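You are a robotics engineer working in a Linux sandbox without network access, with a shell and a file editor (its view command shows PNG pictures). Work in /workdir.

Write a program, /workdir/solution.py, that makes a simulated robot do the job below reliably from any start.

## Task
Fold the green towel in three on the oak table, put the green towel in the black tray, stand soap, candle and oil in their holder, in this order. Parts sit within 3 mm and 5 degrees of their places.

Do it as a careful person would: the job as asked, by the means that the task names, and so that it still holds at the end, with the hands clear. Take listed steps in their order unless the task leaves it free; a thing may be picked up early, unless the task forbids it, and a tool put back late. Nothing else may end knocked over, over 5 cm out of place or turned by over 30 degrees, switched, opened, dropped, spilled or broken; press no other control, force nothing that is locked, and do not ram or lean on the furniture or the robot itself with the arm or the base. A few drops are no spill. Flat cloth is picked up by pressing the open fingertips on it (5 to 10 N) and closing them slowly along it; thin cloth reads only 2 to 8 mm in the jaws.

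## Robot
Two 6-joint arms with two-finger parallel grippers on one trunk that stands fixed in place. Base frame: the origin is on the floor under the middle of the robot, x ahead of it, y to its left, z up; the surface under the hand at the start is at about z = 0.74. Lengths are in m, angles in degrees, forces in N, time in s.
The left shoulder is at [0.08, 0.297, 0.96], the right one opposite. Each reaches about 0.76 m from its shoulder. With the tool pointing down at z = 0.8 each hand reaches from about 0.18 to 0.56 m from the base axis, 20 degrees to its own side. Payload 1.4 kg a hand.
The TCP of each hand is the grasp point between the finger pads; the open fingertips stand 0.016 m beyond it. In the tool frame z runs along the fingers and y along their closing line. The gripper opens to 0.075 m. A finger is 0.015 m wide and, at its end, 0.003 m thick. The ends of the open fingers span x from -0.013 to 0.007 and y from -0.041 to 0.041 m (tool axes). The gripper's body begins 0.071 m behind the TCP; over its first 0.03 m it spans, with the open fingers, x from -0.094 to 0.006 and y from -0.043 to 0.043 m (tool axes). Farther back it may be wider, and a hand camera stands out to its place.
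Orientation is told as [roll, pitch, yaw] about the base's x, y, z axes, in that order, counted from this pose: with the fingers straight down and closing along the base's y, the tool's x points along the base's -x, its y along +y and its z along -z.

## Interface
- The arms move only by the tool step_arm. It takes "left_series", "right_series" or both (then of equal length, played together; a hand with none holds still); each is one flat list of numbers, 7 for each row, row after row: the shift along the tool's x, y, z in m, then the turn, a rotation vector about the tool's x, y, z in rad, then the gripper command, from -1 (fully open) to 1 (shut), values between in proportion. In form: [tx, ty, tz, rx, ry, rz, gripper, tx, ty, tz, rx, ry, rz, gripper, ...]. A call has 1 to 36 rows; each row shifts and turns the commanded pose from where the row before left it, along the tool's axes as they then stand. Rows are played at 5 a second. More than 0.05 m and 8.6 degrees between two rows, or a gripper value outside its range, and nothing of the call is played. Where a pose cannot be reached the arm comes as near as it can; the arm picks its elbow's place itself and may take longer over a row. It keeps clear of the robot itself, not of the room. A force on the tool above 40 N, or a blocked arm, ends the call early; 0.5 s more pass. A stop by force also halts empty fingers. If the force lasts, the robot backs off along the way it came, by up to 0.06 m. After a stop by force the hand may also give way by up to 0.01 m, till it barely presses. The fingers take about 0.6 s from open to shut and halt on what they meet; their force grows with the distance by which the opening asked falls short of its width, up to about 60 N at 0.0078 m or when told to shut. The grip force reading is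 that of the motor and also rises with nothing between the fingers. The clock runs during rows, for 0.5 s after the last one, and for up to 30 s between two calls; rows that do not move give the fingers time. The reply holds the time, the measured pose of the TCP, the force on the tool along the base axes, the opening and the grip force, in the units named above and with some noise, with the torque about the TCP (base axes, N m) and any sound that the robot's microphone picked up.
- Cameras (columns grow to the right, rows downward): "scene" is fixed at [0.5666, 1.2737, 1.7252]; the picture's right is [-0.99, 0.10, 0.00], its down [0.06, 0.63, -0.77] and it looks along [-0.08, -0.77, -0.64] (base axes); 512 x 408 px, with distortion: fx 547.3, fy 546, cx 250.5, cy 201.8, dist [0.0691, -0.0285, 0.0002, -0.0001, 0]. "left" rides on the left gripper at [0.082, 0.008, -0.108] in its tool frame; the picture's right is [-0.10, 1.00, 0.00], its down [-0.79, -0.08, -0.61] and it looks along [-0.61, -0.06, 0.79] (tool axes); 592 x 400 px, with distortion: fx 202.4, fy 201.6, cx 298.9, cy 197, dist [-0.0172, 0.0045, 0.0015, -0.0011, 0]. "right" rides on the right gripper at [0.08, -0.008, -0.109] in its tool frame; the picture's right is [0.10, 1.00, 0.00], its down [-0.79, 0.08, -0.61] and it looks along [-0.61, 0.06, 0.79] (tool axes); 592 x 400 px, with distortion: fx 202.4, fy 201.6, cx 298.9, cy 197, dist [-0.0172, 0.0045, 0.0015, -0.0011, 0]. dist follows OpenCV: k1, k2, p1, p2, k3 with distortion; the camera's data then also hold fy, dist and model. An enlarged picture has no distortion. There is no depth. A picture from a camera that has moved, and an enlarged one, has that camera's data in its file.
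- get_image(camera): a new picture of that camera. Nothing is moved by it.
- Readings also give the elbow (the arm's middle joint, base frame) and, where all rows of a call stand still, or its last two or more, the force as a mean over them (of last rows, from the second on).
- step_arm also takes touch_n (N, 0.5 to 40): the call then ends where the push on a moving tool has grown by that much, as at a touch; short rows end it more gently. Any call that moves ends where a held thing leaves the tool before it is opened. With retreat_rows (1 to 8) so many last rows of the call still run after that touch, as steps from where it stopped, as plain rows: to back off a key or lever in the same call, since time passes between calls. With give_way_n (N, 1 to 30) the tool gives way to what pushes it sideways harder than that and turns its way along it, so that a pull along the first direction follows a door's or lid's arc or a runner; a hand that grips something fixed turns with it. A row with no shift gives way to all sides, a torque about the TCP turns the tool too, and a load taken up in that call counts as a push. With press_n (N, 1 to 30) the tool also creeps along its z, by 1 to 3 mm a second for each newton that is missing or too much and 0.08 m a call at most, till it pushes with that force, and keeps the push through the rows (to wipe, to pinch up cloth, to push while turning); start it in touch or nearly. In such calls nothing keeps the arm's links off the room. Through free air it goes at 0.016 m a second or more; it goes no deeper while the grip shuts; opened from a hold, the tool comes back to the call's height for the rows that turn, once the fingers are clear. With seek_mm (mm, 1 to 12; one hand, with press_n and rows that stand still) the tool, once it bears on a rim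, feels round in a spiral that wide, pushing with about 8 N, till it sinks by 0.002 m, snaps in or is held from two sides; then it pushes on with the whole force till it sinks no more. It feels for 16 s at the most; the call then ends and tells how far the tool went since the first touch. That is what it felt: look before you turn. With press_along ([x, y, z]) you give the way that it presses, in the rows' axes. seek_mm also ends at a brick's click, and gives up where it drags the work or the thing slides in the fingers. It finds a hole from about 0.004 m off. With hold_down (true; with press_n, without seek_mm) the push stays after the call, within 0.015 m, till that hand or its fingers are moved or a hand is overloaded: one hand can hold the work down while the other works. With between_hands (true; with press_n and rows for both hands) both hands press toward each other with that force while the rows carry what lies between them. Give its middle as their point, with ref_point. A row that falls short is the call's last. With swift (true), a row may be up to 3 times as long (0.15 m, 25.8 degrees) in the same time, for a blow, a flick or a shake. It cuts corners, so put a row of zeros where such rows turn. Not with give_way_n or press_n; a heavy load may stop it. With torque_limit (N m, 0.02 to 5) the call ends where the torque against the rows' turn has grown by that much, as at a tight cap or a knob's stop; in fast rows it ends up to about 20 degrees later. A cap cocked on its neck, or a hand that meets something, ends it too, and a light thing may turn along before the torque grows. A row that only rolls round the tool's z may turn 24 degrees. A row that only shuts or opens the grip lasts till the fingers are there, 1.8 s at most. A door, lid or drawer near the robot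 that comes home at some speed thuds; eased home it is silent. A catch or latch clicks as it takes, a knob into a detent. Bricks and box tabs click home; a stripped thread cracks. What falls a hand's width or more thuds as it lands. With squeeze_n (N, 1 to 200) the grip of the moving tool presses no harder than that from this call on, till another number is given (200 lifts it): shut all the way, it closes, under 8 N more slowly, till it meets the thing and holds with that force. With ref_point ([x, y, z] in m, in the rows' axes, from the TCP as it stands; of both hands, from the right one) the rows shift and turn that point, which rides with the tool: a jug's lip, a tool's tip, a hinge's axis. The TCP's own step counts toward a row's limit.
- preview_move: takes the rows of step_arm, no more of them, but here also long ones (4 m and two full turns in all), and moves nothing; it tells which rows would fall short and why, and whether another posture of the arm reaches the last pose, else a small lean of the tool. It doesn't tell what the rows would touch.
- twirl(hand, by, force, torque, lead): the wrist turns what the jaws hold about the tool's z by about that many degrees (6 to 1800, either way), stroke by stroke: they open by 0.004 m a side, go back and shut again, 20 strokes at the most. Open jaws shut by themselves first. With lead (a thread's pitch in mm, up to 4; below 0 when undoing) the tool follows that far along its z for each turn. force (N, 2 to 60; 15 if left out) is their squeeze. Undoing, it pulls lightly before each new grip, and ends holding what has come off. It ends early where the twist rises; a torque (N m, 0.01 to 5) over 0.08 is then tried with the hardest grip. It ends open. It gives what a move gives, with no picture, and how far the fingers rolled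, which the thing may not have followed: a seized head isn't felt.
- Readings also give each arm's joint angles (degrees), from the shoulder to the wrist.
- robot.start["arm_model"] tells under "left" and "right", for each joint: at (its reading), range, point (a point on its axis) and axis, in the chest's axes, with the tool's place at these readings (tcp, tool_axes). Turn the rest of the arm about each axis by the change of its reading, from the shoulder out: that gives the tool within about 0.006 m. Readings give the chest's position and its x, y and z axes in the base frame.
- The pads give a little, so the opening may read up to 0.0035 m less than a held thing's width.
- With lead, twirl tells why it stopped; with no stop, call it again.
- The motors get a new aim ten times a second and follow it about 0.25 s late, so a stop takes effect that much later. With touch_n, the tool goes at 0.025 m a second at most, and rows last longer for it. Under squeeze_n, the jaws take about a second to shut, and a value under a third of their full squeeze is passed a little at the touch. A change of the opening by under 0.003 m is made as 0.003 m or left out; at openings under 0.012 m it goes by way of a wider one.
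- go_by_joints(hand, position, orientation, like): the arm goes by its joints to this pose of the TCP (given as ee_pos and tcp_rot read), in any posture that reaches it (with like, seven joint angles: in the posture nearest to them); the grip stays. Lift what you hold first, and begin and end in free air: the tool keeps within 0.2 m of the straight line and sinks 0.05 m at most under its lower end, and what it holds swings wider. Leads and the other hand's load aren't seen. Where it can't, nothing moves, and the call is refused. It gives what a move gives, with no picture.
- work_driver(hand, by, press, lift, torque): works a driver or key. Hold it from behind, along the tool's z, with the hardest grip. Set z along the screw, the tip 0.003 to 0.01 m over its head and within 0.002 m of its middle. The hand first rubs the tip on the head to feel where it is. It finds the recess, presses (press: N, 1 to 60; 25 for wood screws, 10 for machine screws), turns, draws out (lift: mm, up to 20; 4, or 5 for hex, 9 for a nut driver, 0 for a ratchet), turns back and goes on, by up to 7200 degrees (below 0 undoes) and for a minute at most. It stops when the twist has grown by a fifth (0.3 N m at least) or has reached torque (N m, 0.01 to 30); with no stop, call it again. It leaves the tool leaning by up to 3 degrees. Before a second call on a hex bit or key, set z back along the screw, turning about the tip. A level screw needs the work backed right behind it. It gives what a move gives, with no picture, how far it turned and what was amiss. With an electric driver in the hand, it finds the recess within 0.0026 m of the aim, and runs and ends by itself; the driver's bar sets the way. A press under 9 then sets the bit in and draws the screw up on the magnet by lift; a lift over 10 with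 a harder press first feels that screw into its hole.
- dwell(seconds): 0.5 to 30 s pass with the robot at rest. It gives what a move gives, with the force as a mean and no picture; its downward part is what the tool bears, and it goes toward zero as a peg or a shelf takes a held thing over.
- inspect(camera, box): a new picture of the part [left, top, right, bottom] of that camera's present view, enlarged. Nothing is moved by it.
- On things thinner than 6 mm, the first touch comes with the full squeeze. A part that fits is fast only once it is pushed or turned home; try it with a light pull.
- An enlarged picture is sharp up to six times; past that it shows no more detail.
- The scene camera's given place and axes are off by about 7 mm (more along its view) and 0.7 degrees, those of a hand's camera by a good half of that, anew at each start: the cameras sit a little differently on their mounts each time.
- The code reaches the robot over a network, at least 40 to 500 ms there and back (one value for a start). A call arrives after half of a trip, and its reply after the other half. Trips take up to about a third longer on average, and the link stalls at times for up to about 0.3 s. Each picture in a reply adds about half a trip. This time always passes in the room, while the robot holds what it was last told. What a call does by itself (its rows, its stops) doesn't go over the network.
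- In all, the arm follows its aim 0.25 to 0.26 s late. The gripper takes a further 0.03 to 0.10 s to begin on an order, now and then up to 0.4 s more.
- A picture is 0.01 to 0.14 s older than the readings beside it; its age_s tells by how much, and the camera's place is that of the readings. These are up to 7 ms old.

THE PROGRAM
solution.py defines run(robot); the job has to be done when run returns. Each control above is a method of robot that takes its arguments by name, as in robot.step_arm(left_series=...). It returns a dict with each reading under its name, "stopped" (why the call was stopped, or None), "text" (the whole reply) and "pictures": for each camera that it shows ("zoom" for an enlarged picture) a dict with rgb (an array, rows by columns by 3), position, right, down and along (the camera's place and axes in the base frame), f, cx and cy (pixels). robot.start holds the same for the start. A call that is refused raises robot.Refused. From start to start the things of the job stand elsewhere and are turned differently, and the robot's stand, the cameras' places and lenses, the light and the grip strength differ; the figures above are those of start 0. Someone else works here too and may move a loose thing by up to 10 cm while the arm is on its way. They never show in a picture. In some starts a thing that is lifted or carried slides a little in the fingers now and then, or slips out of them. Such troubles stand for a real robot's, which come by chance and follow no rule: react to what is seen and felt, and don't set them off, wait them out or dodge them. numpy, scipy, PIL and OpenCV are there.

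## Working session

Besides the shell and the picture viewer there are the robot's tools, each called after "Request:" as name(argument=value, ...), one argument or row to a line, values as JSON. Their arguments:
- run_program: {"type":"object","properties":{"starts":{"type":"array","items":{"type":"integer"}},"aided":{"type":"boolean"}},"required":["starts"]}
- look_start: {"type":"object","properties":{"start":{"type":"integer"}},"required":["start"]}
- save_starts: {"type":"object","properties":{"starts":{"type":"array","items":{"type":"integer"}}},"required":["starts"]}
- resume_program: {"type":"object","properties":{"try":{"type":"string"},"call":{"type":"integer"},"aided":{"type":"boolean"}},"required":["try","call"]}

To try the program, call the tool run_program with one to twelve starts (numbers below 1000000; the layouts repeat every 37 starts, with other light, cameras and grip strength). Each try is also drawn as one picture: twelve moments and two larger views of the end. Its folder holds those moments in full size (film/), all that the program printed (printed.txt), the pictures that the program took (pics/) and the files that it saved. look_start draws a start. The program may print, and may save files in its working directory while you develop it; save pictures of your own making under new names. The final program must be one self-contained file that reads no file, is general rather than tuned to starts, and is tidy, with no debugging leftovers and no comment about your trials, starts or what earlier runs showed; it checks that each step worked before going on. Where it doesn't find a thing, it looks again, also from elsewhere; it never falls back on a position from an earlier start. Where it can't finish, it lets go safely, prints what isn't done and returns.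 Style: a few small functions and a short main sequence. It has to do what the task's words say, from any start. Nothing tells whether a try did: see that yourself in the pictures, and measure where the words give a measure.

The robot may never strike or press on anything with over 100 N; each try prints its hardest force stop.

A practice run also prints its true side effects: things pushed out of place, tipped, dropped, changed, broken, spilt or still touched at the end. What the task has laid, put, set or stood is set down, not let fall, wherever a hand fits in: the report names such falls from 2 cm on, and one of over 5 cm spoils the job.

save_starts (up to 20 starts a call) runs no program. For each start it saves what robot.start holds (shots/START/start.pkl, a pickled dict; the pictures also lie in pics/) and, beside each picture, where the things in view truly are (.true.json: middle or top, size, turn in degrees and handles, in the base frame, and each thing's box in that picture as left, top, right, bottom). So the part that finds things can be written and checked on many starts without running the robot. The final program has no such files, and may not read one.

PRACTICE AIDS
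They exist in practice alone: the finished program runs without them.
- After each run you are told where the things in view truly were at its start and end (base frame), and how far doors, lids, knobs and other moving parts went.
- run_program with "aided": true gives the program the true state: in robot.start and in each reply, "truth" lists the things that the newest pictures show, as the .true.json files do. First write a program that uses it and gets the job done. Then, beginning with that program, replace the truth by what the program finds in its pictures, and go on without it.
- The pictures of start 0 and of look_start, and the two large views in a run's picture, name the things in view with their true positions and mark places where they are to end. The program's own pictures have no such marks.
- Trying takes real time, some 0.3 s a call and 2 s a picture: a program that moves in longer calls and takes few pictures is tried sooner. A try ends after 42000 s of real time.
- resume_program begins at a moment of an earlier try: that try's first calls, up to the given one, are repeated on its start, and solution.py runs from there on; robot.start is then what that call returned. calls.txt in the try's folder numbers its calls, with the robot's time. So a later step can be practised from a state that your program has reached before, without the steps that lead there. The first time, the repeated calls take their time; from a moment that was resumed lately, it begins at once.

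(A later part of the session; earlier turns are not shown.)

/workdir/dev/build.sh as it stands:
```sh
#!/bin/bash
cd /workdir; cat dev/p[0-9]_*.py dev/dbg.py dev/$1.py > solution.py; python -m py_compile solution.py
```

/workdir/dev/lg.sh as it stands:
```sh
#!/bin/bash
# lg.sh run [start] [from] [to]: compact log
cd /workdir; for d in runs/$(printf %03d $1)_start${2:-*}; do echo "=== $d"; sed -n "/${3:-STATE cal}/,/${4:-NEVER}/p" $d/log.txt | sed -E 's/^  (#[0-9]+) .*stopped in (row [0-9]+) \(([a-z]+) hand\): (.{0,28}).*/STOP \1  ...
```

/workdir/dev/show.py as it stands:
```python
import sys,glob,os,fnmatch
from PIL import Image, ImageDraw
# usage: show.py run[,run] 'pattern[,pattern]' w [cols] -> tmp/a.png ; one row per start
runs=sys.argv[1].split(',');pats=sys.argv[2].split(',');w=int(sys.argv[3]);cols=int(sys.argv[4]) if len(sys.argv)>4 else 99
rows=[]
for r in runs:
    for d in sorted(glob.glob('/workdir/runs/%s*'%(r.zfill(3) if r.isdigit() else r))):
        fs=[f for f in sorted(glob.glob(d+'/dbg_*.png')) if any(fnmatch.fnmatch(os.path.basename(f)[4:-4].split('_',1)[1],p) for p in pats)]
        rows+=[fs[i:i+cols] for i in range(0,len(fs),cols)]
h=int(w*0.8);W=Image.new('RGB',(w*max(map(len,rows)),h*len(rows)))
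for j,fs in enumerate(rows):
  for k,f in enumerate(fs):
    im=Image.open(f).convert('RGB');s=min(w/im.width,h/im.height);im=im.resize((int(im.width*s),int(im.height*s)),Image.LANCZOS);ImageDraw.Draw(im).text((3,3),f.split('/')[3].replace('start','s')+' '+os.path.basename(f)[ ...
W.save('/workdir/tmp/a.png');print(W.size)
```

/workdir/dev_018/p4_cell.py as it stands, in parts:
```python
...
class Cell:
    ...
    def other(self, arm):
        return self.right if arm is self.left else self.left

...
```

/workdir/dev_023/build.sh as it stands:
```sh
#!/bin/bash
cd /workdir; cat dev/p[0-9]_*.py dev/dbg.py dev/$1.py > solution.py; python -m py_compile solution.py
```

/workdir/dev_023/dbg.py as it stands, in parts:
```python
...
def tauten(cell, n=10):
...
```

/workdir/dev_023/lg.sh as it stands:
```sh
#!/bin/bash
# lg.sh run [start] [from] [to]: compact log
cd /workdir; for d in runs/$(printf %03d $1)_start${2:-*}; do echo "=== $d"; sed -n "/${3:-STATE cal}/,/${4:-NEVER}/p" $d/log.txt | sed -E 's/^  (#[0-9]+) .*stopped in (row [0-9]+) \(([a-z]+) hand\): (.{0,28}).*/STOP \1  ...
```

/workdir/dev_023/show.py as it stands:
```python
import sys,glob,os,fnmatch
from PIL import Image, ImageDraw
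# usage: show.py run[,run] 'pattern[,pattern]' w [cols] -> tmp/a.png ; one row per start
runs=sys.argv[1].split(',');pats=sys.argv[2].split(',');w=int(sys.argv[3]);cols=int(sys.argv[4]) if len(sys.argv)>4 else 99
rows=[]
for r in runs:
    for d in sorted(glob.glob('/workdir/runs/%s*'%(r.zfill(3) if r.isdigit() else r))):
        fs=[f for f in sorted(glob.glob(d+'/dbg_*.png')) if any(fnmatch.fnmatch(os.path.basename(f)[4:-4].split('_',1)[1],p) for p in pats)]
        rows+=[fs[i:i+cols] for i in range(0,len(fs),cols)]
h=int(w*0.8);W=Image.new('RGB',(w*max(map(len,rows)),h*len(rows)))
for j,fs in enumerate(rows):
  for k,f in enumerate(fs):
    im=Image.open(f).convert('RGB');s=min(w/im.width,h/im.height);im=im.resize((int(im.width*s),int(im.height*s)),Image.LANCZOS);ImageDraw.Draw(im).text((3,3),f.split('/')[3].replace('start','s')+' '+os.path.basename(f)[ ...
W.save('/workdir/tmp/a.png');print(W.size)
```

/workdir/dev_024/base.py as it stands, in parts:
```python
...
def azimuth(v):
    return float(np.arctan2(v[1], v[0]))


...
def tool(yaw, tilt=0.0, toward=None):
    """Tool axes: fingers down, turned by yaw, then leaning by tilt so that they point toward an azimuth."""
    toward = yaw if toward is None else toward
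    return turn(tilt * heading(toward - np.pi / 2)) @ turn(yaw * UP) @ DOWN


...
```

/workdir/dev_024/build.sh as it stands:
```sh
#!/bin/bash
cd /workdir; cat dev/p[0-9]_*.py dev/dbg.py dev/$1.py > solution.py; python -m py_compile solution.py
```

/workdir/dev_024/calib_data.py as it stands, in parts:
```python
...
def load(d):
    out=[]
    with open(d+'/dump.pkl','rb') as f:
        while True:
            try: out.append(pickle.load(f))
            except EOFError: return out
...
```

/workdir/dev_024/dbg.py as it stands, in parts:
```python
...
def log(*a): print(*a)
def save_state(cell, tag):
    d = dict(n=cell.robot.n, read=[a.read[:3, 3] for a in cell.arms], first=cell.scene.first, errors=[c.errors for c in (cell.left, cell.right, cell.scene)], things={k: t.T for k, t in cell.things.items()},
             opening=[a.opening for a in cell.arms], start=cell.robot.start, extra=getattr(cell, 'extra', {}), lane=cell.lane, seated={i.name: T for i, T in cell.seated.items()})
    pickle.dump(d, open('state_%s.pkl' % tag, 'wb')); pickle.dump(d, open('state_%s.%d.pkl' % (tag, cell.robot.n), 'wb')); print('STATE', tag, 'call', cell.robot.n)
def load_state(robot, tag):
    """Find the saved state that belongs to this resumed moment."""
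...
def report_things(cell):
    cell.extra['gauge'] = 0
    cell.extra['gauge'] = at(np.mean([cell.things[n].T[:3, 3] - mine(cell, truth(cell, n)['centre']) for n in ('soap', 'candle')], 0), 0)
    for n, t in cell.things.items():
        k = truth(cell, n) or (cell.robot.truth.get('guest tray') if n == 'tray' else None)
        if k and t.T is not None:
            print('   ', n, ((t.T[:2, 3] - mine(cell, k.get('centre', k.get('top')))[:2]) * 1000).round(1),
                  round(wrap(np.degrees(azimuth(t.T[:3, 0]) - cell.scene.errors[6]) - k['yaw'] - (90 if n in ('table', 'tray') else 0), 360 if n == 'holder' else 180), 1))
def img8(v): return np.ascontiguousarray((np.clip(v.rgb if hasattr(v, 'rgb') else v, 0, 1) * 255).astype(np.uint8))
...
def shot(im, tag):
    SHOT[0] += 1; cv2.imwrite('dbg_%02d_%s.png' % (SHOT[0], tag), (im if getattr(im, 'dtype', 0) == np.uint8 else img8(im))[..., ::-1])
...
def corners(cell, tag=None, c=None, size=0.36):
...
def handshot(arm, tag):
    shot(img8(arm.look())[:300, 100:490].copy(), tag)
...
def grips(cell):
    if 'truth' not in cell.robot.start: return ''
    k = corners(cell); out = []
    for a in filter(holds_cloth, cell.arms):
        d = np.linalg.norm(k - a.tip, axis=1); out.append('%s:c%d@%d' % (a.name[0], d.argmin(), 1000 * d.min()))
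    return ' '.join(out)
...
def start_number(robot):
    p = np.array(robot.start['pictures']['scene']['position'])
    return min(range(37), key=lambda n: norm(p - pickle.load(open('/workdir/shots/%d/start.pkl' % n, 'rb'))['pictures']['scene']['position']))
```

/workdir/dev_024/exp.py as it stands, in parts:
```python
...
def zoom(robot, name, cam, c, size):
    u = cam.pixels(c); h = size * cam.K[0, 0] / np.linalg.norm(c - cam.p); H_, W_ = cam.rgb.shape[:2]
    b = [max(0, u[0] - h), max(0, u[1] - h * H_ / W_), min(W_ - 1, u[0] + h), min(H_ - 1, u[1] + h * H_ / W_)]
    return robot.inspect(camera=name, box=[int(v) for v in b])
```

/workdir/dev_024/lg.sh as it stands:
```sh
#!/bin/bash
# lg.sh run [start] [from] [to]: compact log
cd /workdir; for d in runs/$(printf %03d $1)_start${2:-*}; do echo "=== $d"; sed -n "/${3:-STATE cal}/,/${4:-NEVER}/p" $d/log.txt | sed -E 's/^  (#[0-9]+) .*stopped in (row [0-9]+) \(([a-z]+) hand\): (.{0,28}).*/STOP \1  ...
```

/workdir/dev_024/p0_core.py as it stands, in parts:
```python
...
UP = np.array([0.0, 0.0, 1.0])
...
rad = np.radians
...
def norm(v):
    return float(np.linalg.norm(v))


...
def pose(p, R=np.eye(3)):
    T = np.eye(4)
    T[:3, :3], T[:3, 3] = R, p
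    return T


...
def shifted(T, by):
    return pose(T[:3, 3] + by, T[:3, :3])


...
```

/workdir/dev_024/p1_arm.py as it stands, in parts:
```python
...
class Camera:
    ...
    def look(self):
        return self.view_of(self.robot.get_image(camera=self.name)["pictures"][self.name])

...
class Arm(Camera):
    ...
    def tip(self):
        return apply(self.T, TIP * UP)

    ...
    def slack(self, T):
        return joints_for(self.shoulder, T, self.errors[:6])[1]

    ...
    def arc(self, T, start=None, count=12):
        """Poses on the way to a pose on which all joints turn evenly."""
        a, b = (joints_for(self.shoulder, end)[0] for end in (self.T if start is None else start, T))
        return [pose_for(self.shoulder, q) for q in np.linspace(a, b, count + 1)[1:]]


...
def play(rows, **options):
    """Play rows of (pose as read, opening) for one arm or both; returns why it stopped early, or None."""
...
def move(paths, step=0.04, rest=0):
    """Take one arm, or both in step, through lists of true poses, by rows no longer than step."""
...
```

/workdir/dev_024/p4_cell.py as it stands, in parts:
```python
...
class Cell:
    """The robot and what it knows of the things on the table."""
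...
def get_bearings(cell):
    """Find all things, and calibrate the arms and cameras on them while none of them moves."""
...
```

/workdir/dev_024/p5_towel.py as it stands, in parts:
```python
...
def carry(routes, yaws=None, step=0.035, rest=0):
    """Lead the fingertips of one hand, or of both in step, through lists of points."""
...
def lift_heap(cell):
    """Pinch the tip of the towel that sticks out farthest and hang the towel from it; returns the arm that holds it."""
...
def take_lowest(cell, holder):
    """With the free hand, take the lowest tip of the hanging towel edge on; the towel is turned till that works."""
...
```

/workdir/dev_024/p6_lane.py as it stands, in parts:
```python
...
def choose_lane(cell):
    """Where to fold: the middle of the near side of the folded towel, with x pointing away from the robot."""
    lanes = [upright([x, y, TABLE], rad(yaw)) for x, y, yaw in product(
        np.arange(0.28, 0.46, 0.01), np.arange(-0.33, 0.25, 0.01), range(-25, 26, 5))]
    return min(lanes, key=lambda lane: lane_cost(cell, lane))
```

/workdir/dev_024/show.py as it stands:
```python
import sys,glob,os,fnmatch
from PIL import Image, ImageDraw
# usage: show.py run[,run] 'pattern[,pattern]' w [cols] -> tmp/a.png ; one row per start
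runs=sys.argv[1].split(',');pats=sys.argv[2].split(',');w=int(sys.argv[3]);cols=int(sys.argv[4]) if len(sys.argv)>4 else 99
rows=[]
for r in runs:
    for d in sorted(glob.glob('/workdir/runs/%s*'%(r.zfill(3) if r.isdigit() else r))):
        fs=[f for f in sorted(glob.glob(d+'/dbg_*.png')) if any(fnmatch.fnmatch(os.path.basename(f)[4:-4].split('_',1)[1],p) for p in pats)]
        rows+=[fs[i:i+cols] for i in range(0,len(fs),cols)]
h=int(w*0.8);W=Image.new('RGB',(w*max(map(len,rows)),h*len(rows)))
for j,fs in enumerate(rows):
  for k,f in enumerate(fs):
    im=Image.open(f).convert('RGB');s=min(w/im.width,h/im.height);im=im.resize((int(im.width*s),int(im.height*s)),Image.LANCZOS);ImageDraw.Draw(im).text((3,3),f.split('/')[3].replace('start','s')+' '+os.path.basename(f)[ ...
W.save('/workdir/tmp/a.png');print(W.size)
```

View /workdir/tmp/a.png

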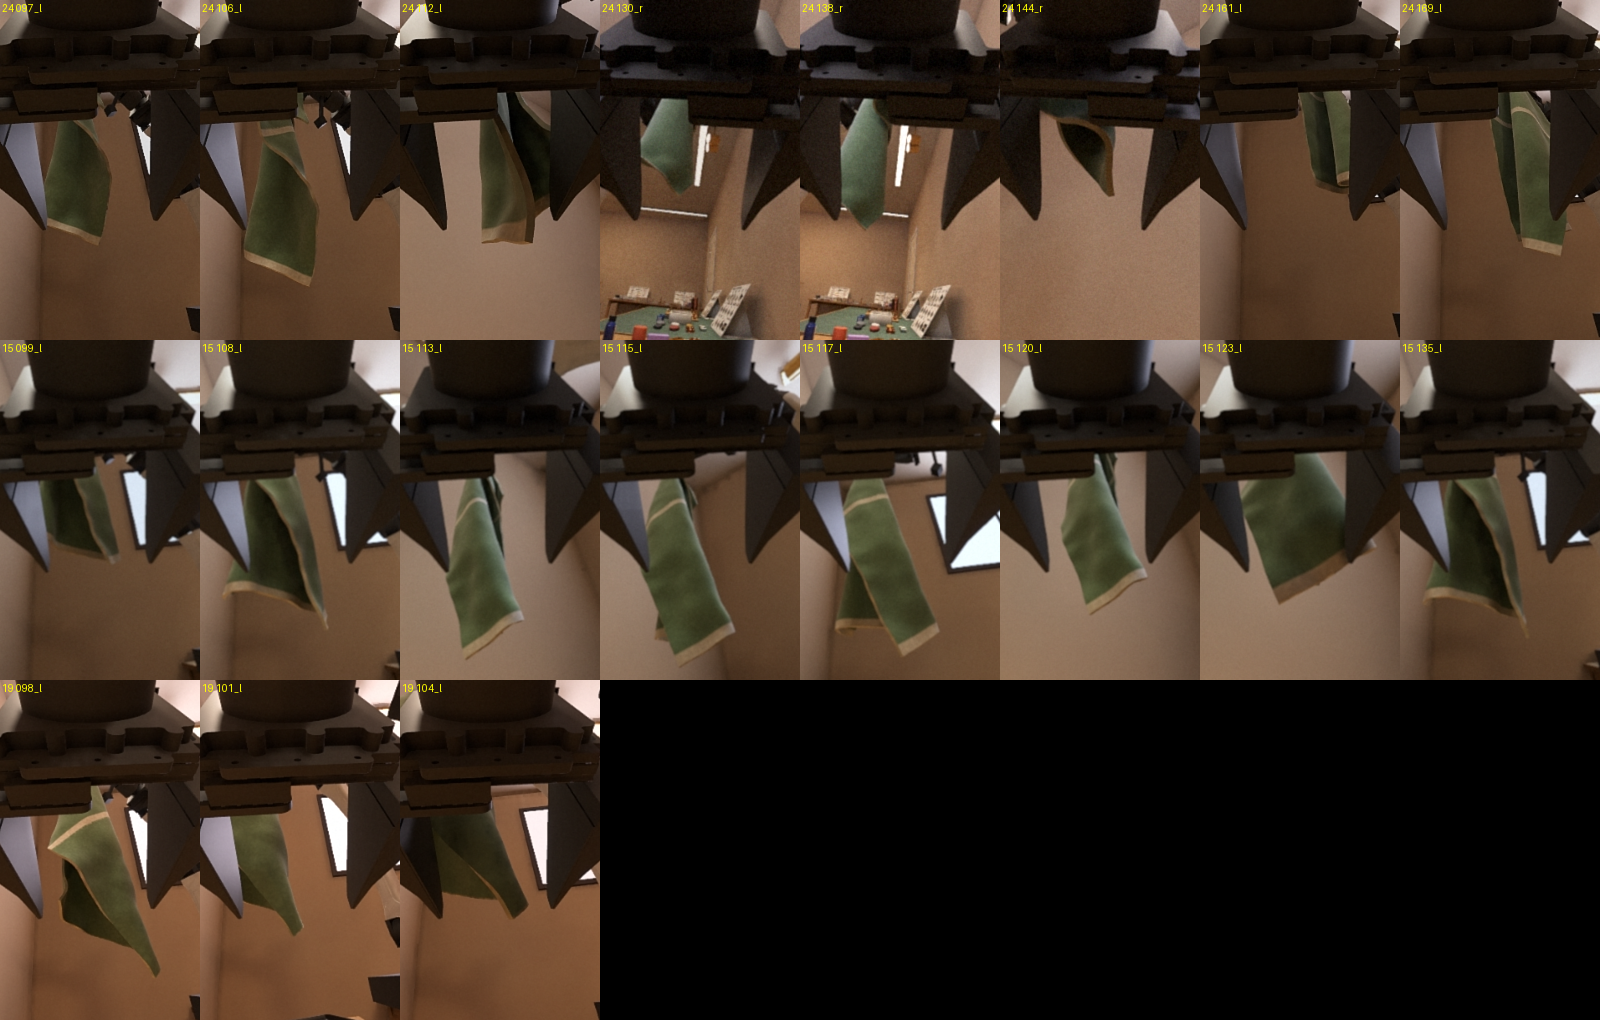

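```bash
cd /workdir; nproc; for s in 19 24; do awk '/^  #/{t=$1" "$2} /^[A-Z]/{print t, $1, $2}' runs/024_start$s/log.txt | head -24 | tr '\n' ';'; echo; done; ls runs/*/state_cal.pkl | sed 's/.*start//; s/\/.*//' | sort -n | uniq | tr '\n' ' '; for d in runs/021_start*; do echo -n "$d: "; grep -E "^SPAN" $d/log.txt | head -1; done;  for d in runs/020_start*; do echo -n "$d: "; grep -E "^SPAN" $d/log.txt | head -1; done
```

```text
2
 START 19;#50 t=77/120 STATE cal;#59 t=101/170 LANE [0.33;#59 t=101/170 STATE clear;#74 t=139/259 PINCH r;#81 t=155/329 TIP 0.566;#89 t=168/378 GRASP 3.4;#89 t=168/378 SPAN 0.552;#105 t=199/565 PINCH r;#110 t=206/605 STRETCH [0.2;#111 t=210/622 HANG [[46,;#117 t=225/688 STATE open;#118 t=226/690 NEAR 0.29;#127 t=246/792 PEG [4.3,;#130 t=249/806 STRETCH [0.172;#131 t=253/827 HANG [[99,;#137 t=264/872 STATE open;#138 t=266/874 NEAR 0.223;#147 t=281/966 PEG [7.1,;#149 t=286/998 HANG [[303,;#155 t=302/1075 STATE far;#156 t=303/1078 FAR 0.295;#165 t=318/1157 PEG [4.3,;#167 t=322/1187 HANG [[204,;
 START 24;#50 t=71/152 STATE cal;#59 t=93/217 LANE [;#59 t=93/217 STATE clear;#74 t=126/323 PINCH r;#89 t=151/484 TIP 0.485;#97 t=171/610 GRASP 3.7;#97 t=171/610 SPAN 0.465;#118 t=212/811 TIP 0.454;#126 t=227/871 GRASP 2.1;#126 t=227/871 SPAN 0.437;#147 t=263/1054 TIP 0.394;#155 t=276/1118 TIP 0.394;#163 t=288/1182 GRASP 3.4;#163 t=288/1182 SPAN 0.384;#184 t=325/1395 TIP 0.443;#192 t=338/1465 TIP 0.44;#200 t=351/1544 GRASP 4.3;#200 t=351/1544 SPAN 0.425;#221 t=389/1729 TIP 0.449;#229 t=402/1786 TIP 0.459;#237 t=416/1849 GRASP 3.2;#237 t=416/1849 SPAN 0.449;#249 t=444/2008 FAILED no;
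0 3 4 10 12 13 15 16 19 20 23 24 26 28 29 30 31 36 runs/021_start10: SPAN l 0.318 31.9 l:c2@26 r:c0@33
runs/021_start12: SPAN l 0.503 3.3 l:c0@37 r:c2@35
runs/021_start15: SPAN l 0.303 27.1 l:c2@25 r:c0@24
runs/021_start16: SPAN l 0.498 3.1 l:c2@59 r:c0@43
runs/021_start19: SPAN l 0.508 3.4 l:c2@43 r:c0@33
runs/021_start24: SPAN l 0.514 3.9 l:c2@52 r:c0@38
runs/021_start26: SPAN l 0.348 8.0 l:c1@65 r:c3@104
runs/021_start28: SPAN l 0.518 3.6 l:c2@62 r:c0@32
runs/021_start29: SPAN l 0.296 3.7 l:c2@32 r:c0@40
runs/021_start3: runs/021_start30: SPAN l 0.479 3.7 l:c2@60 r:c0@37
runs/021_start36: SPAN l 0.305 30.5 l:c2@36 r:c0@25
runs/020_start0: SPAN l 0.539 0.0 l:c2@31 r:c0@27
runs/020_start12: SPAN l 0.519 4.2 l:c0@54 r:c2@31
runs/020_start13: SPAN l 0.534 0.0 l:c2@35 r:c0@28
runs/020_start19: runs/020_start23: SPAN l 0.483 3.2 l:c2@21 r:c0@36
runs/020_start24: SPAN l 0.528 3.7 l:c2@31 r:c0@18
runs/020_start28: SPAN l 0.533 3.9 l:c2@47 r:c0@25
runs/020_start4: 
```

```bash
cd /workdir/dev; cat >> dbg.py <<'E'
def quick_cell(robot):
    """A cell with the calibration of an earlier run of the same start."""
    import glob
    cell = Cell(robot); cell.extra = {}; print('START', start_number(robot))
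    for f in sorted(glob.glob('/workdir/runs/*/state_cal.pkl'), reverse=True):
        d = pickle.load(open(f, 'rb'))
        if np.allclose(d['first'], cell.scene.first) and len(d['errors'][0]) == len(cell.left.errors):
            for c, e in zip((cell.left, cell.right, cell.scene), d['errors']): c.errors = e
            for k, T in d['things'].items(): cell.things[k].T = T
            cell.extra = d['extra']; break
    else:
        get_bearings(cell)
        if 'truth' in robot.start: report_things(cell)
    save_state(cell, 'cal')
    return cell
def hang_shot(cell, holder, tag):
    arm = holder.other; ims = []
    for place in ([0.3, 0.28 * arm.side, holder.tip[2] - 0.17], [0.58, 0.25 * arm.side, holder.tip[2] - 0.17]):
        place = np.array(place); toward = azimuth(holder.tip - place)
        T = max((pose(place, tool(toward + rad(d), rad(t))) for d in (0, 10, -10, 20, -20) for t in (105, 95)), key=lambda T: min(arm.slack(T), 3))
        try: move({arm: arm.arc(T)}, rest=1)
        except Failed: pass
        ims.append(img8(arm.look())[:290, 170:430][::-1, ::-1])
    shot(np.ascontiguousarray(np.hstack(ims)), tag)
    log('CORNERS', tag, (1000 * (corners(cell) - holder.tip)).round().astype(int).tolist())
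E
cat > x13.py <<'E'
def experiment(robot):
    cell = quick_cell(robot); cell.lane = choose_lane(cell)
    holder = lift_heap(cell); save_state(cell, 'hung')
    hang_shot(cell, holder, 'h0')
    T = holder.read; low = shifted(T, -0.13 * UP)
    play({holder: [(U, 0) for U in [low, low, T, T] * 3 + [T] * 8]}, swift=True)
    hang_shot(cell, holder, 'h1')
    take_lowest(cell, holder); log('SPAN', round(norm(holder.other.tip - holder.tip), 3), grips(cell))
    L, R = cell.arms; span = norm(L.tip - R.tip) - 0.03
    carry({L: [(L.tip + [0.42, 0.25, 1.1]) / 2, np.array([0.42, span / 2, 1.1])], R: [(R.tip + [0.42, -0.25, 1.1]) / 2, np.array([0.42, -span / 2, 1.1])]}, {L: -rad(90), R: rad(70)}, rest=3)
    corners(cell, 'd0', [0.42, 0, 1.0], 0.36)
    tauten(cell, 16); corners(cell, 'd1', [0.42, 0, 1.0], 0.36); log(grips(cell), (1000 * (corners(cell) - L.tip)).round().astype(int).tolist())
E
./build.sh x13
```

```text
(no output)
```

Request:
run_program(
  starts=[3,15,24,29],
  aided=true,
)

```text
start 3: the program ran to its end; ended at 116 s after 58 calls; force stops 0; side effects: guest towel is still touched; picture: runs/025_start3/film.png
truly, at the start (base frame, m): green towel middle [0.495, 0.007, 0.765], its own corners [[0.396, 0.096, 0.749], [0.494, 0.068, 0.743], [0.59, -0.105, 0.757], [0.513, 0.061, 0.745]], 22% lying open; oak table top [0.585, -0.03, 0.74], turned 90.0 degrees; guest tray top [0.56, -0.461, 0.745], turned -98.0 degrees; stone holder middle [0.607, 0.215, 0.755], turned 162.0 degrees; guest soap middle [0.36, 0.471, 0.77], turned -100.0 degrees; votive candle middle [0.47, 0.422, 0.767], turned 140.0 degrees; bath oil middle [0.326, 0.18, 0.782], turned 167.0 degrees
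truly, at the end (base frame, m): green towel middle [0.421, -0.012, 1.008], its own corners [[0.418, 0.233, 1.113], [0.406, 0.132, 0.84], [0.402, -0.239, 1.123], [0.445, -0.151, 0.933]], 24% lying open; oak table top [0.585, -0.03, 0.74], turned 90.0 degrees; stone holder middle [0.607, 0.215, 0.755], turned 162.0 degrees; guest soap middle [0.36, 0.471, 0.77], turned -100.0 degrees; votive candle middle [0.47, 0.422, 0.767], turned 140.0 degrees; bath oil middle [0.326, 0.18, 0.782], turned 167.0 degrees
EXC

start 15: the program ran to its end; ended at 99 s after 50 calls; force stops 0; side effects: guest towel is still touched; picture: runs/025_start15/film.png
truly, at the start (base frame, m): green towel middle [0.486, 0.015, 0.765], its own corners [[0.394, 0.092, 0.747], [0.473, 0.072, 0.743], [0.604, -0.083, 0.746], [0.472, 0.066, 0.748]], 20% lying open; oak table top [0.585, -0.03, 0.74], turned 90.0 degrees; guest tray top [0.518, -0.371, 0.745], turned -89.0 degrees; stone holder middle [0.476, 0.241, 0.755], turned -175.0 degrees; guest soap middle [0.312, 0.435, 0.77], turned 80.0 degrees; votive candle middle [0.431, 0.357, 0.767], turned 164.0 degrees; bath oil middle [0.523, 0.363, 0.782], turned -167.0 degrees
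truly, at the end (base frame, m): green towel middle [0.419, 0.0, 1.013], its own corners [[0.417, 0.236, 1.125], [0.39, 0.174, 0.861], [0.42, -0.219, 1.102], [0.432, -0.138, 0.934]], 24% lying open; oak table top [0.585, -0.03, 0.74], turned 90.0 degrees; guest tray top [0.518, -0.371, 0.745], turned -89.0 degrees; stone holder middle [0.476, 0.241, 0.755], turned -175.0 degrees; guest soap middle [0.312, 0.435, 0.77], turned 80.0 degrees; votive candle middle [0.431, 0.357, 0.767], turned 164.0 degrees; bath oil middle [0.523, 0.363, 0.782], turned -167.0 degrees; black tray middle [0.518, -0.371, 0.751], turned -89.0 degrees
EXC

start 24: the program ran to its end; ended at 88 s after 42 calls; force stops 0; side effects: guest towel is still touched; picture: runs/025_start24/film.png
truly, at the start (base frame, m): green towel middle [0.46, 0.047, 0.766], its own corners [[0.345, 0.109, 0.748], [0.44, 0.112, 0.743], [0.586, -0.03, 0.743], [0.456, 0.113, 0.747]], 20% lying open; oak table top [0.485, 0.07, 0.74], turned 90.0 degrees; guest tray top [0.352, -0.344, 0.745], turned -95.0 degrees; stone holder middle [0.45, 0.545, 0.755], turned 66.0 degrees; guest soap middle [0.367, 0.377, 0.77], turned -162.0 degrees; votive candle middle [0.289, 0.521, 0.767], turned 123.0 degrees; bath oil middle [0.2, 0.476, 0.782], turned 176.0 degrees; black tray middle [0.352, -0.344, 0.751], turned -95.0 degrees
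truly, at the end (base frame, m): green towel middle [0.515, -0.113, 1.125], its own corners [[0.482, -0.104, 0.857], [0.496, -0.164, 0.933], [0.48, -0.139, 1.291], [0.451, -0.065, 1.143]], 9% lying open; oak table top [0.485, 0.07, 0.74], turned 90.0 degrees; guest tray top [0.352, -0.344, 0.745], turned -95.0 degrees; stone holder middle [0.45, 0.545, 0.755], turned 66.0 degrees; guest soap middle [0.367, 0.377, 0.77], turned -162.0 degrees; votive candle middle [0.289, 0.521, 0.767], turned 123.0 degrees; bath oil middle [0.2, 0.476, 0.782], turned 176.0 degrees
EXC

start 29: the program ran to its end; ended at 97 s after 50 calls; force stops 0; side effects: guest towel is still touched; picture: runs/025_start29/film.png
truly, at the start (base frame, m): green towel middle [0.433, 0.174, 0.769], its own corners [[0.34, 0.258, 0.748], [0.43, 0.236, 0.743], [0.551, 0.085, 0.743], [0.46, 0.244, 0.743]], 18% lying open; oak table top [0.485, 0.17, 0.74], turned 90.0 degrees; guest tray top [0.375, -0.187, 0.745], turned -68.0 degrees; stone holder middle [0.33, 0.415, 0.755], turned -9.0 degrees; guest soap middle [0.407, 0.639, 0.77], turned -24.0 degrees; votive candle middle [0.483, 0.529, 0.767], turned 58.0 degrees; bath oil middle [0.52, 0.645, 0.782], turned 152.0 degrees; black tray middle [0.375, -0.187, 0.751], turned -68.0 degrees
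truly, at the end (base frame, m): green towel middle [0.413, -0.009, 1.022], its own corners [[0.408, 0.254, 1.115], [0.401, 0.147, 0.851], [0.422, -0.262, 1.091], [0.391, -0.125, 0.911]], 20% lying open; oak table top [0.485, 0.17, 0.74], turned 90.0 degrees; guest tray top [0.375, -0.187, 0.745], turned -68.0 degrees; stone holder middle [0.33, 0.415, 0.755], turned -9.0 degrees; guest soap middle [0.407, 0.639, 0.77], turned -24.0 degrees; votive candle middle [0.483, 0.529, 0.767], turned 58.0 degrees; bath oil middle [0.52, 0.645, 0.782], turned 152.0 degrees; black tray middle [0.375, -0.187, 0.751], turned -68.0 degrees
EXC
```

```bash
cd /workdir; X='^aim' dev/lg.sh 25; python dev/show.py 25 'h0,h1,d0,d1' 460
```

```text
=== runs/025_start15
PINCH r 0 5.3 tilt 16 twist 0 r:c2@9;CORNERS h0 [[-34 3 -474] [86 -19 -407] [0 -2 -10] [-16 -36 -106]];CORNERS h1 [[-36 5 -471] [83 -19 -406] [-1 -3 -7] [-18 -37 -103]];TIP .454 [22. 58. 54.] [4. 11.];GRASP 3.5;SPAN .452 l:c0@43 r:c2@7; File "solution.py" line 1991 in run; File "solution.py" line 2101 in experiment;NameError: name 'tauten' is not defined;
=== runs/025_start24
PINCH r 0 4.3 tilt 28 twist -45 r:c2@26;CORNERS h0 [[-36 -5 -454] [30 -36 -380] [11 7 -31] [-73 0 -171]];CORNERS h1 [[-34 -11 -453] [36 -36 -380] [12 7 -31] [-71 -5 -170]];TIP .444 [40. 50. 58.] [-1. 10.];OFF .07;OFF .066; File "solution.py" line 1991 in run; File "solution.py" line 2097 in experiment; File "solution.py" line 1329 in take_lowest; File "solution.py" line 531 in move;<run_path>.Failed: a hand did not get where it was sent;
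=== runs/025_start29
PINCH r 0 4.5 tilt 36 twist -30 r:c2@30;CORNERS h0 [[-28 25 -493] [65 -30 -408] [10 3 -43] [-34 -6 -206]];CORNERS h1 [[-26 21 -493] [68 -27 -407] [12 3 -42] [-32 -9 -206]];TIP .493 [30. 62. 68.] [11. -1.];GRASP 2.7;SPAN .473 l:c0@37 r:c2@44; File "solution.py" line 1991 in run; File "solution.py" line 2101 in experiment;NameError: name 'tauten' is not defined;
=== runs/025_start3
PINCH r 0 3.0 tilt 32 twist -30 r:c2@41;CORNERS h0 [[-29 -6 -475] [38 -36 -401] [-12 -9 -35] [16 -50 -106]];CORNERS h1 [[-28 -6 -472] [38 -36 -398] [-13 -9 -33] [15 -50 -103]];TIP .47 [52. 66. 58.] [11. 8.];TIP .46 [60. 68. 66.] [8. 16.];GRASP 3.2;SPAN .446 l:c0@40 r:c2@38; File "solution.py" line 1991 in run; File "solution.py" line 2101 in experiment;NameError: name 'tauten' is not defined;
(1380, 1472)
```

View /workdir/tmp/a.png

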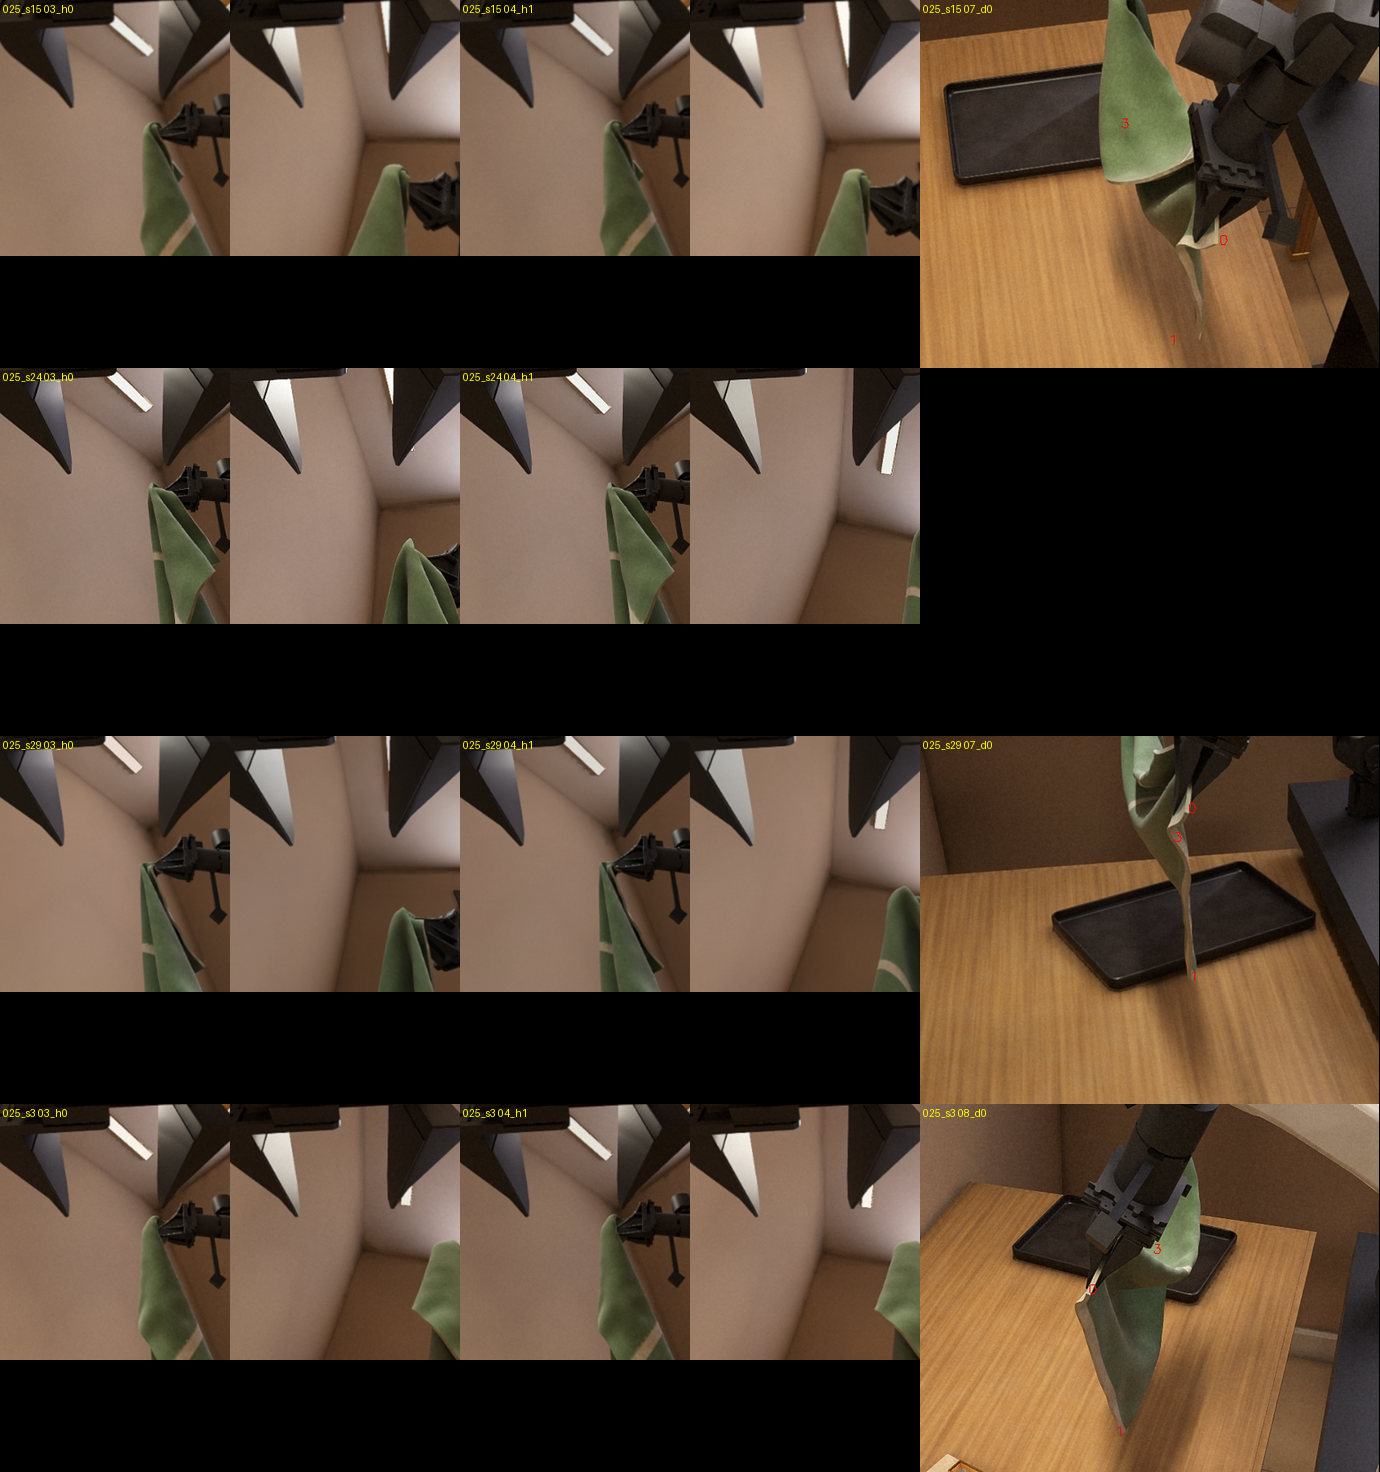

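```bash
cd /workdir; for r in 020 021; do for d in runs/${r}_start*; do echo -n "$d: "; sed -n '/STATE cal/,$p' $d/log.txt | grep -E -v "^  #|STATE|LANE|ASIDE|pick|load" | head -4 | cut -c1-70 | tr '\n' ';' | sed 's/  */ /g'; echo; done; done
python - <<'E'
import glob
from PIL import Image, ImageDraw
fs=[sorted(glob.glob(d+'/dbg_*close.png'))[0] for d in sorted(glob.glob('runs/024_start*'))]+[sorted(glob.glob(d+'/dbg_*heap.png'))[0] for d in sorted(glob.glob('runs/024_start*'))]
W=Image.new('RGB',(1840,460))
for k,f in enumerate(fs):
    im=Image.open(f).convert('RGB')
    if 'heap' in f: im=im.crop((60,60,240,240))
    im=im.resize((230,230),Image.LANCZOS); ImageDraw.Draw(im).text((2,2),f.split('/')[1],fill=(255,255,0)); W.paste(im,(230*(k%8),230*(k//8)))
W.save('tmp/a.png')
E
```

```text
runs/020_start0: PINCH r 0 4.6 tilt 0 twist 0;SPAN l 0.539 0.0 l:c2@31 r:c0@27;SPAN l 0.501 0.0 l:c2@91 r:c0@27;SPAN l 0.536 3.2 l:c2@28 r:c0@27;
runs/020_start12: PINCH r 0 1.8 tilt 4 twist -15;SPAN l 0.519 4.2 l:c0@54 r:c2@31;PINCH r 0 3.9 tilt 12 twist 0;AB l:c0@55 r:c1@34;
runs/020_start13: PINCH r 0 4.0 tilt 0 twist 0;SPAN l 0.534 0.0 l:c2@35 r:c0@28;SPAN l 0.543 3.2 l:c2@32 r:c0@28;PINCH r 0 5.0 tilt 8 twist 0;
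runs/020_start19: FAILED a corner of the towel is not where it was ['do_towel', 'fold_to;FAILED the right hand did not get where it was sent ['do_towel', 'fold;FAILED persist it failed too often ['persist'];PLAN soap left tilt 0 0.018 0.87;
runs/020_start23: PINCH r 0 4.6 tilt 0 twist 0;SPAN l 0.483 3.2 l:c2@21 r:c0@36;FAILED no second corner of the towel lies open ['do_towel', 'fold_towe;PINCH r 0 2.5 tilt 24 twist 0;
runs/020_start24: PINCH r 0 7.6 tilt 0 twist 0;SPAN l 0.528 3.7 l:c2@31 r:c0@18;PINCH r 0 4.2 tilt 8 twist 0;AB l:c2@52 r:c3@32;
runs/020_start28: PINCH r 0 3.1 tilt 0 twist 0;SPAN l 0.533 3.9 l:c2@47 r:c0@25;PINCH r 0 4.9 tilt 8 twist 0;AB l:c2@49 r:c3@35;
runs/020_start4: PINCH r 0 10.3 tilt 0 twist 0;FAILED no towel hangs from the hand ['do_towel', 'fold_towel', 'take_s;FAILED a corner of the towel is not where it was ['do_towel', 'fold_to;FAILED persist it failed too often ['persist'];
runs/021_start10: PINCH r 0 12.5 tilt 0 twist 0;SPAN l 0.318 31.9 l:c2@26 r:c0@33;SPAN r 0.311 0.0 l:c3@10 r:c1@113;SPAN r 0.342 6.5 l:c3@12 r:c1@33;
runs/021_start12: PINCH r 0 6.9 tilt 8 twist 0;SPAN l 0.503 3.3 l:c0@37 r:c2@35;EDGE flaps [[193, 172], [-5, -12]] 0.27;PEG [4.2, 3.9] 0.185 tilt 16 twist [2, 2] l:c0@68 r:c1@36;
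runs/021_start15: PINCH r 0 9.9 tilt 0 twist 0;SPAN l 0.303 27.1 l:c2@25 r:c0@24;OFF right [-13. 33. 8.];SPAN r 0.355 0.0 l:c2@34 r:c0@130;
runs/021_start16: PINCH r 0 7.0 tilt 0 twist 0;SPAN l 0.498 3.1 l:c2@59 r:c0@43;EDGE flaps [[215, 190], [17, -16]] 0.286;PEG [3.9, 4.3] 0.187 tilt 12 twist [1, 1] l:c2@76 r:c3@34;
runs/021_start19: PINCH r 0 4.7 tilt 12 twist 0;SPAN l 0.508 3.4 l:c2@43 r:c0@33;EDGE flaps [[189, 166], [15, -22]] 0.256;PEG [5.0, 4.0] 0.181 tilt 16 twist [7, -3] l:c2@68 r:c3@46;
runs/021_start24: PINCH r 0 4.6 tilt 0 twist 0;SPAN l 0.514 3.9 l:c2@52 r:c0@38;EDGE flaps [[187, 130], [31, -4]] 0.206;PEG [6.5, 4.6] 0.131 tilt 28 twist [17, -3] l:c2@128 r:c3@34;
runs/021_start26: PINCH r 0 0.0 tilt 0 twist 0;PINCH r 1 3.5 tilt 0 twist 0;SPAN l 0.348 8.0 l:c1@65 r:c3@104;SPAN r 0.406 0.0 l:c1@57 r:c3@169;
runs/021_start28: PINCH r 0 3.9 tilt 0 twist 0;SPAN l 0.518 3.6 l:c2@62 r:c0@32;EDGE flaps [[187, 134], [59, -8]] 0.191;PEG B 3.9 l:c2@67 r:c3@32;
runs/021_start29: PINCH r 0 11.5 tilt 36 twist 0;SPAN l 0.296 3.7 l:c2@32 r:c0@40;SPAN r 0.435 4.6 l:c2@30 r:c1@38;SPAN l 0.385 4.3 l:c2@31 r:c0@58;
runs/021_start3: OFF right [ 6. -34. 14.];Traceback (most recent call last):; File "solution.py", line 1849, in run; try: experiment(Spy(robot));
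runs/021_start30: PINCH r 0 6.8 tilt 0 twist 0;SPAN l 0.479 3.7 l:c2@60 r:c0@37;EDGE flaps [[143, 196], [65, -112]] 0.318;PEG B 2.5 l:c2@69 r:c3@130;
runs/021_start36: PINCH r 0 7.6 tilt 24 twist 0;SPAN l 0.305 30.5 l:c2@36 r:c0@25;SPAN r 0.342 3.6 l:c0@67 r:c3@61;SPAN l 0.376 26.6 l:c1@54 r:c3@58;
```

View /workdir/tmp/a.png

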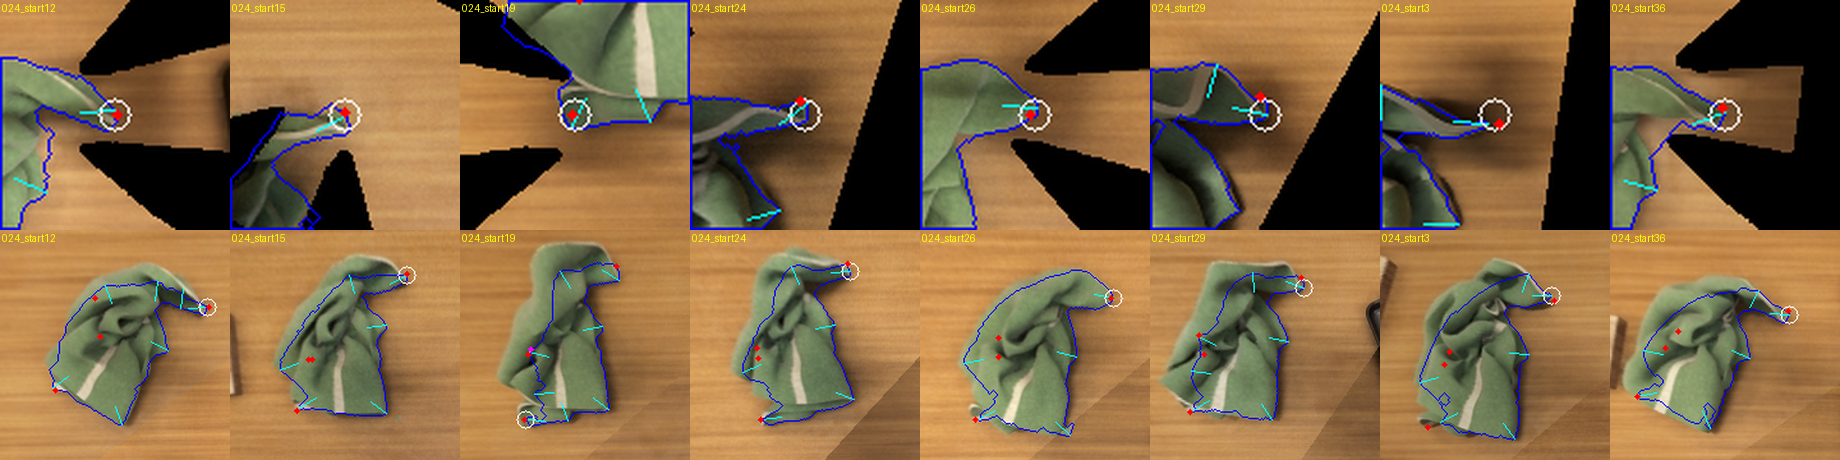

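```bash
cd /workdir/dev; sed -n '/^def tauten/,/^def attempt/p' ../dev_023/dbg.py | head -n -1 >> dbg.py; grep STATE ../runs/025_start15/log.txt
cat > x14.py <<'E'
def top_shot(cell, holder, tag):
    arm = holder.other
    for place in ([0.28, 0.22 * arm.side, holder.tip[2] - 0.12], [0.45, 0.28 * arm.side, holder.tip[2] - 0.05], [0.58, 0.2 * arm.side, holder.tip[2] - 0.2]):
        place = np.array(place); toward = azimuth(holder.tip - place)
        T = max((pose(place, tool(toward + rad(d), rad(t))) for d in (0, 10, -10, 20, -20, 30, -30) for t in (95, 105)), key=lambda T: min(arm.slack(T), 3))
        try: move({arm: arm.arc(T)}, rest=1)
        except Failed: pass
        z = arm.zoom(arm.look(), holder.tip - 0.04 * UP + np.vstack([np.eye(3), -np.eye(3)]) * 0.085)
        shot(np.ascontiguousarray(img8(z.rgb * 1.5)[::-1, ::-1]), tag)
def experiment(robot):
    cell = load_state(robot, 'hung'); holder = cell.right
    top_shot(cell, holder, 't0')
    take_lowest(cell, holder); log('SPAN', round(norm(holder.other.tip - holder.tip), 3), grips(cell))
    L, R = cell.arms; span = norm(L.tip - R.tip) - 0.03
    carry({L: [(L.tip + [0.42, 0.25, 1.1]) / 2, np.array([0.42, span / 2, 1.05])], R: [(R.tip + [0.42, -0.25, 1.1]) / 2, np.array([0.42, -span / 2, 1.05])]}, {L: -rad(90), R: rad(70)}, rest=3)
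    corners(cell, 'd0', [0.42, -0.1, 1.0], 0.2)
    tauten(cell, 16); corners(cell, 'd1', [0.42, -0.1, 1.0], 0.2); log(grips(cell), (1000 * (corners(cell) - L.tip)).round().astype(int).tolist())
    handshot(R, 'd2')
E
./build.sh x14
```

```text
STATE cal call 0
STATE hung call 14
```

Request:
resume_program(
  try="025_start15",
  call=14,
  aided=true,
)

```text
start 15: the program ran to its end; ended at 114 s after 64 calls; force stops 0; side effects: guest towel is still touched; picture: runs/026_start15/film.png
truly, at the start (base frame, m): green towel middle [0.486, 0.015, 0.765], its own corners [[0.394, 0.092, 0.747], [0.473, 0.072, 0.743], [0.604, -0.083, 0.746], [0.472, 0.066, 0.748]], 20% lying open; oak table top [0.585, -0.03, 0.74], turned 90.0 degrees; guest tray top [0.518, -0.371, 0.745], turned -89.0 degrees; stone holder middle [0.476, 0.241, 0.755], turned -175.0 degrees; guest soap middle [0.312, 0.435, 0.77], turned 80.0 degrees; votive candle middle [0.431, 0.357, 0.767], turned 164.0 degrees; bath oil middle [0.523, 0.363, 0.782], turned -167.0 degrees
truly, at the end (base frame, m): green towel middle [0.431, 0.01, 1.032], its own corners [[0.422, 0.307, 1.097], [0.438, 0.162, 0.874], [0.423, -0.277, 1.053], [0.431, -0.125, 0.914]], 15% lying open; oak table top [0.585, -0.03, 0.74], turned 90.0 degrees; guest tray top [0.518, -0.371, 0.745], turned -89.0 degrees; stone holder middle [0.476, 0.241, 0.755], turned -175.0 degrees; guest soap middle [0.312, 0.435, 0.77], turned 80.0 degrees; votive candle middle [0.431, 0.357, 0.767], turned 164.0 degrees; bath oil middle [0.523, 0.363, 0.782], turned -167.0 degrees; black tray middle [0.518, -0.371, 0.751], turned -89.0 degrees
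```

```bash
cd /workdir; X='^aim' dev/lg.sh 26 '*' loaded; python dev/show.py 26 't0,d0,d1,d2' 560 3
```

```text
=== runs/026_start15
loaded /workdir/runs/025_start15/state_hung.pkl;OFF .077;OFF .077;TIP .457 [50. 52. 58.] [-3. 43.];TIP .455 [58. 36. 58.] [28. -18.];GRASP 3.0;SPAN .44 l:c1@48 r:c2@8;tauten .418:2.0 .425:2.4 .434:1.7 .441:1.1 .449:1.2 .457:1.5 .465:1.3 .474:1.3 .482:1.2 .490:1.2 .497:1.4 .503:2.1 .510:1.6 .517:2.4 .522:2.6 .528:2.7;l:c0@69 r:c2@11 [[-9 49 49] [9 -96 -174] [0 -535 5] [7 -383 -134]];
(1680, 896)
```

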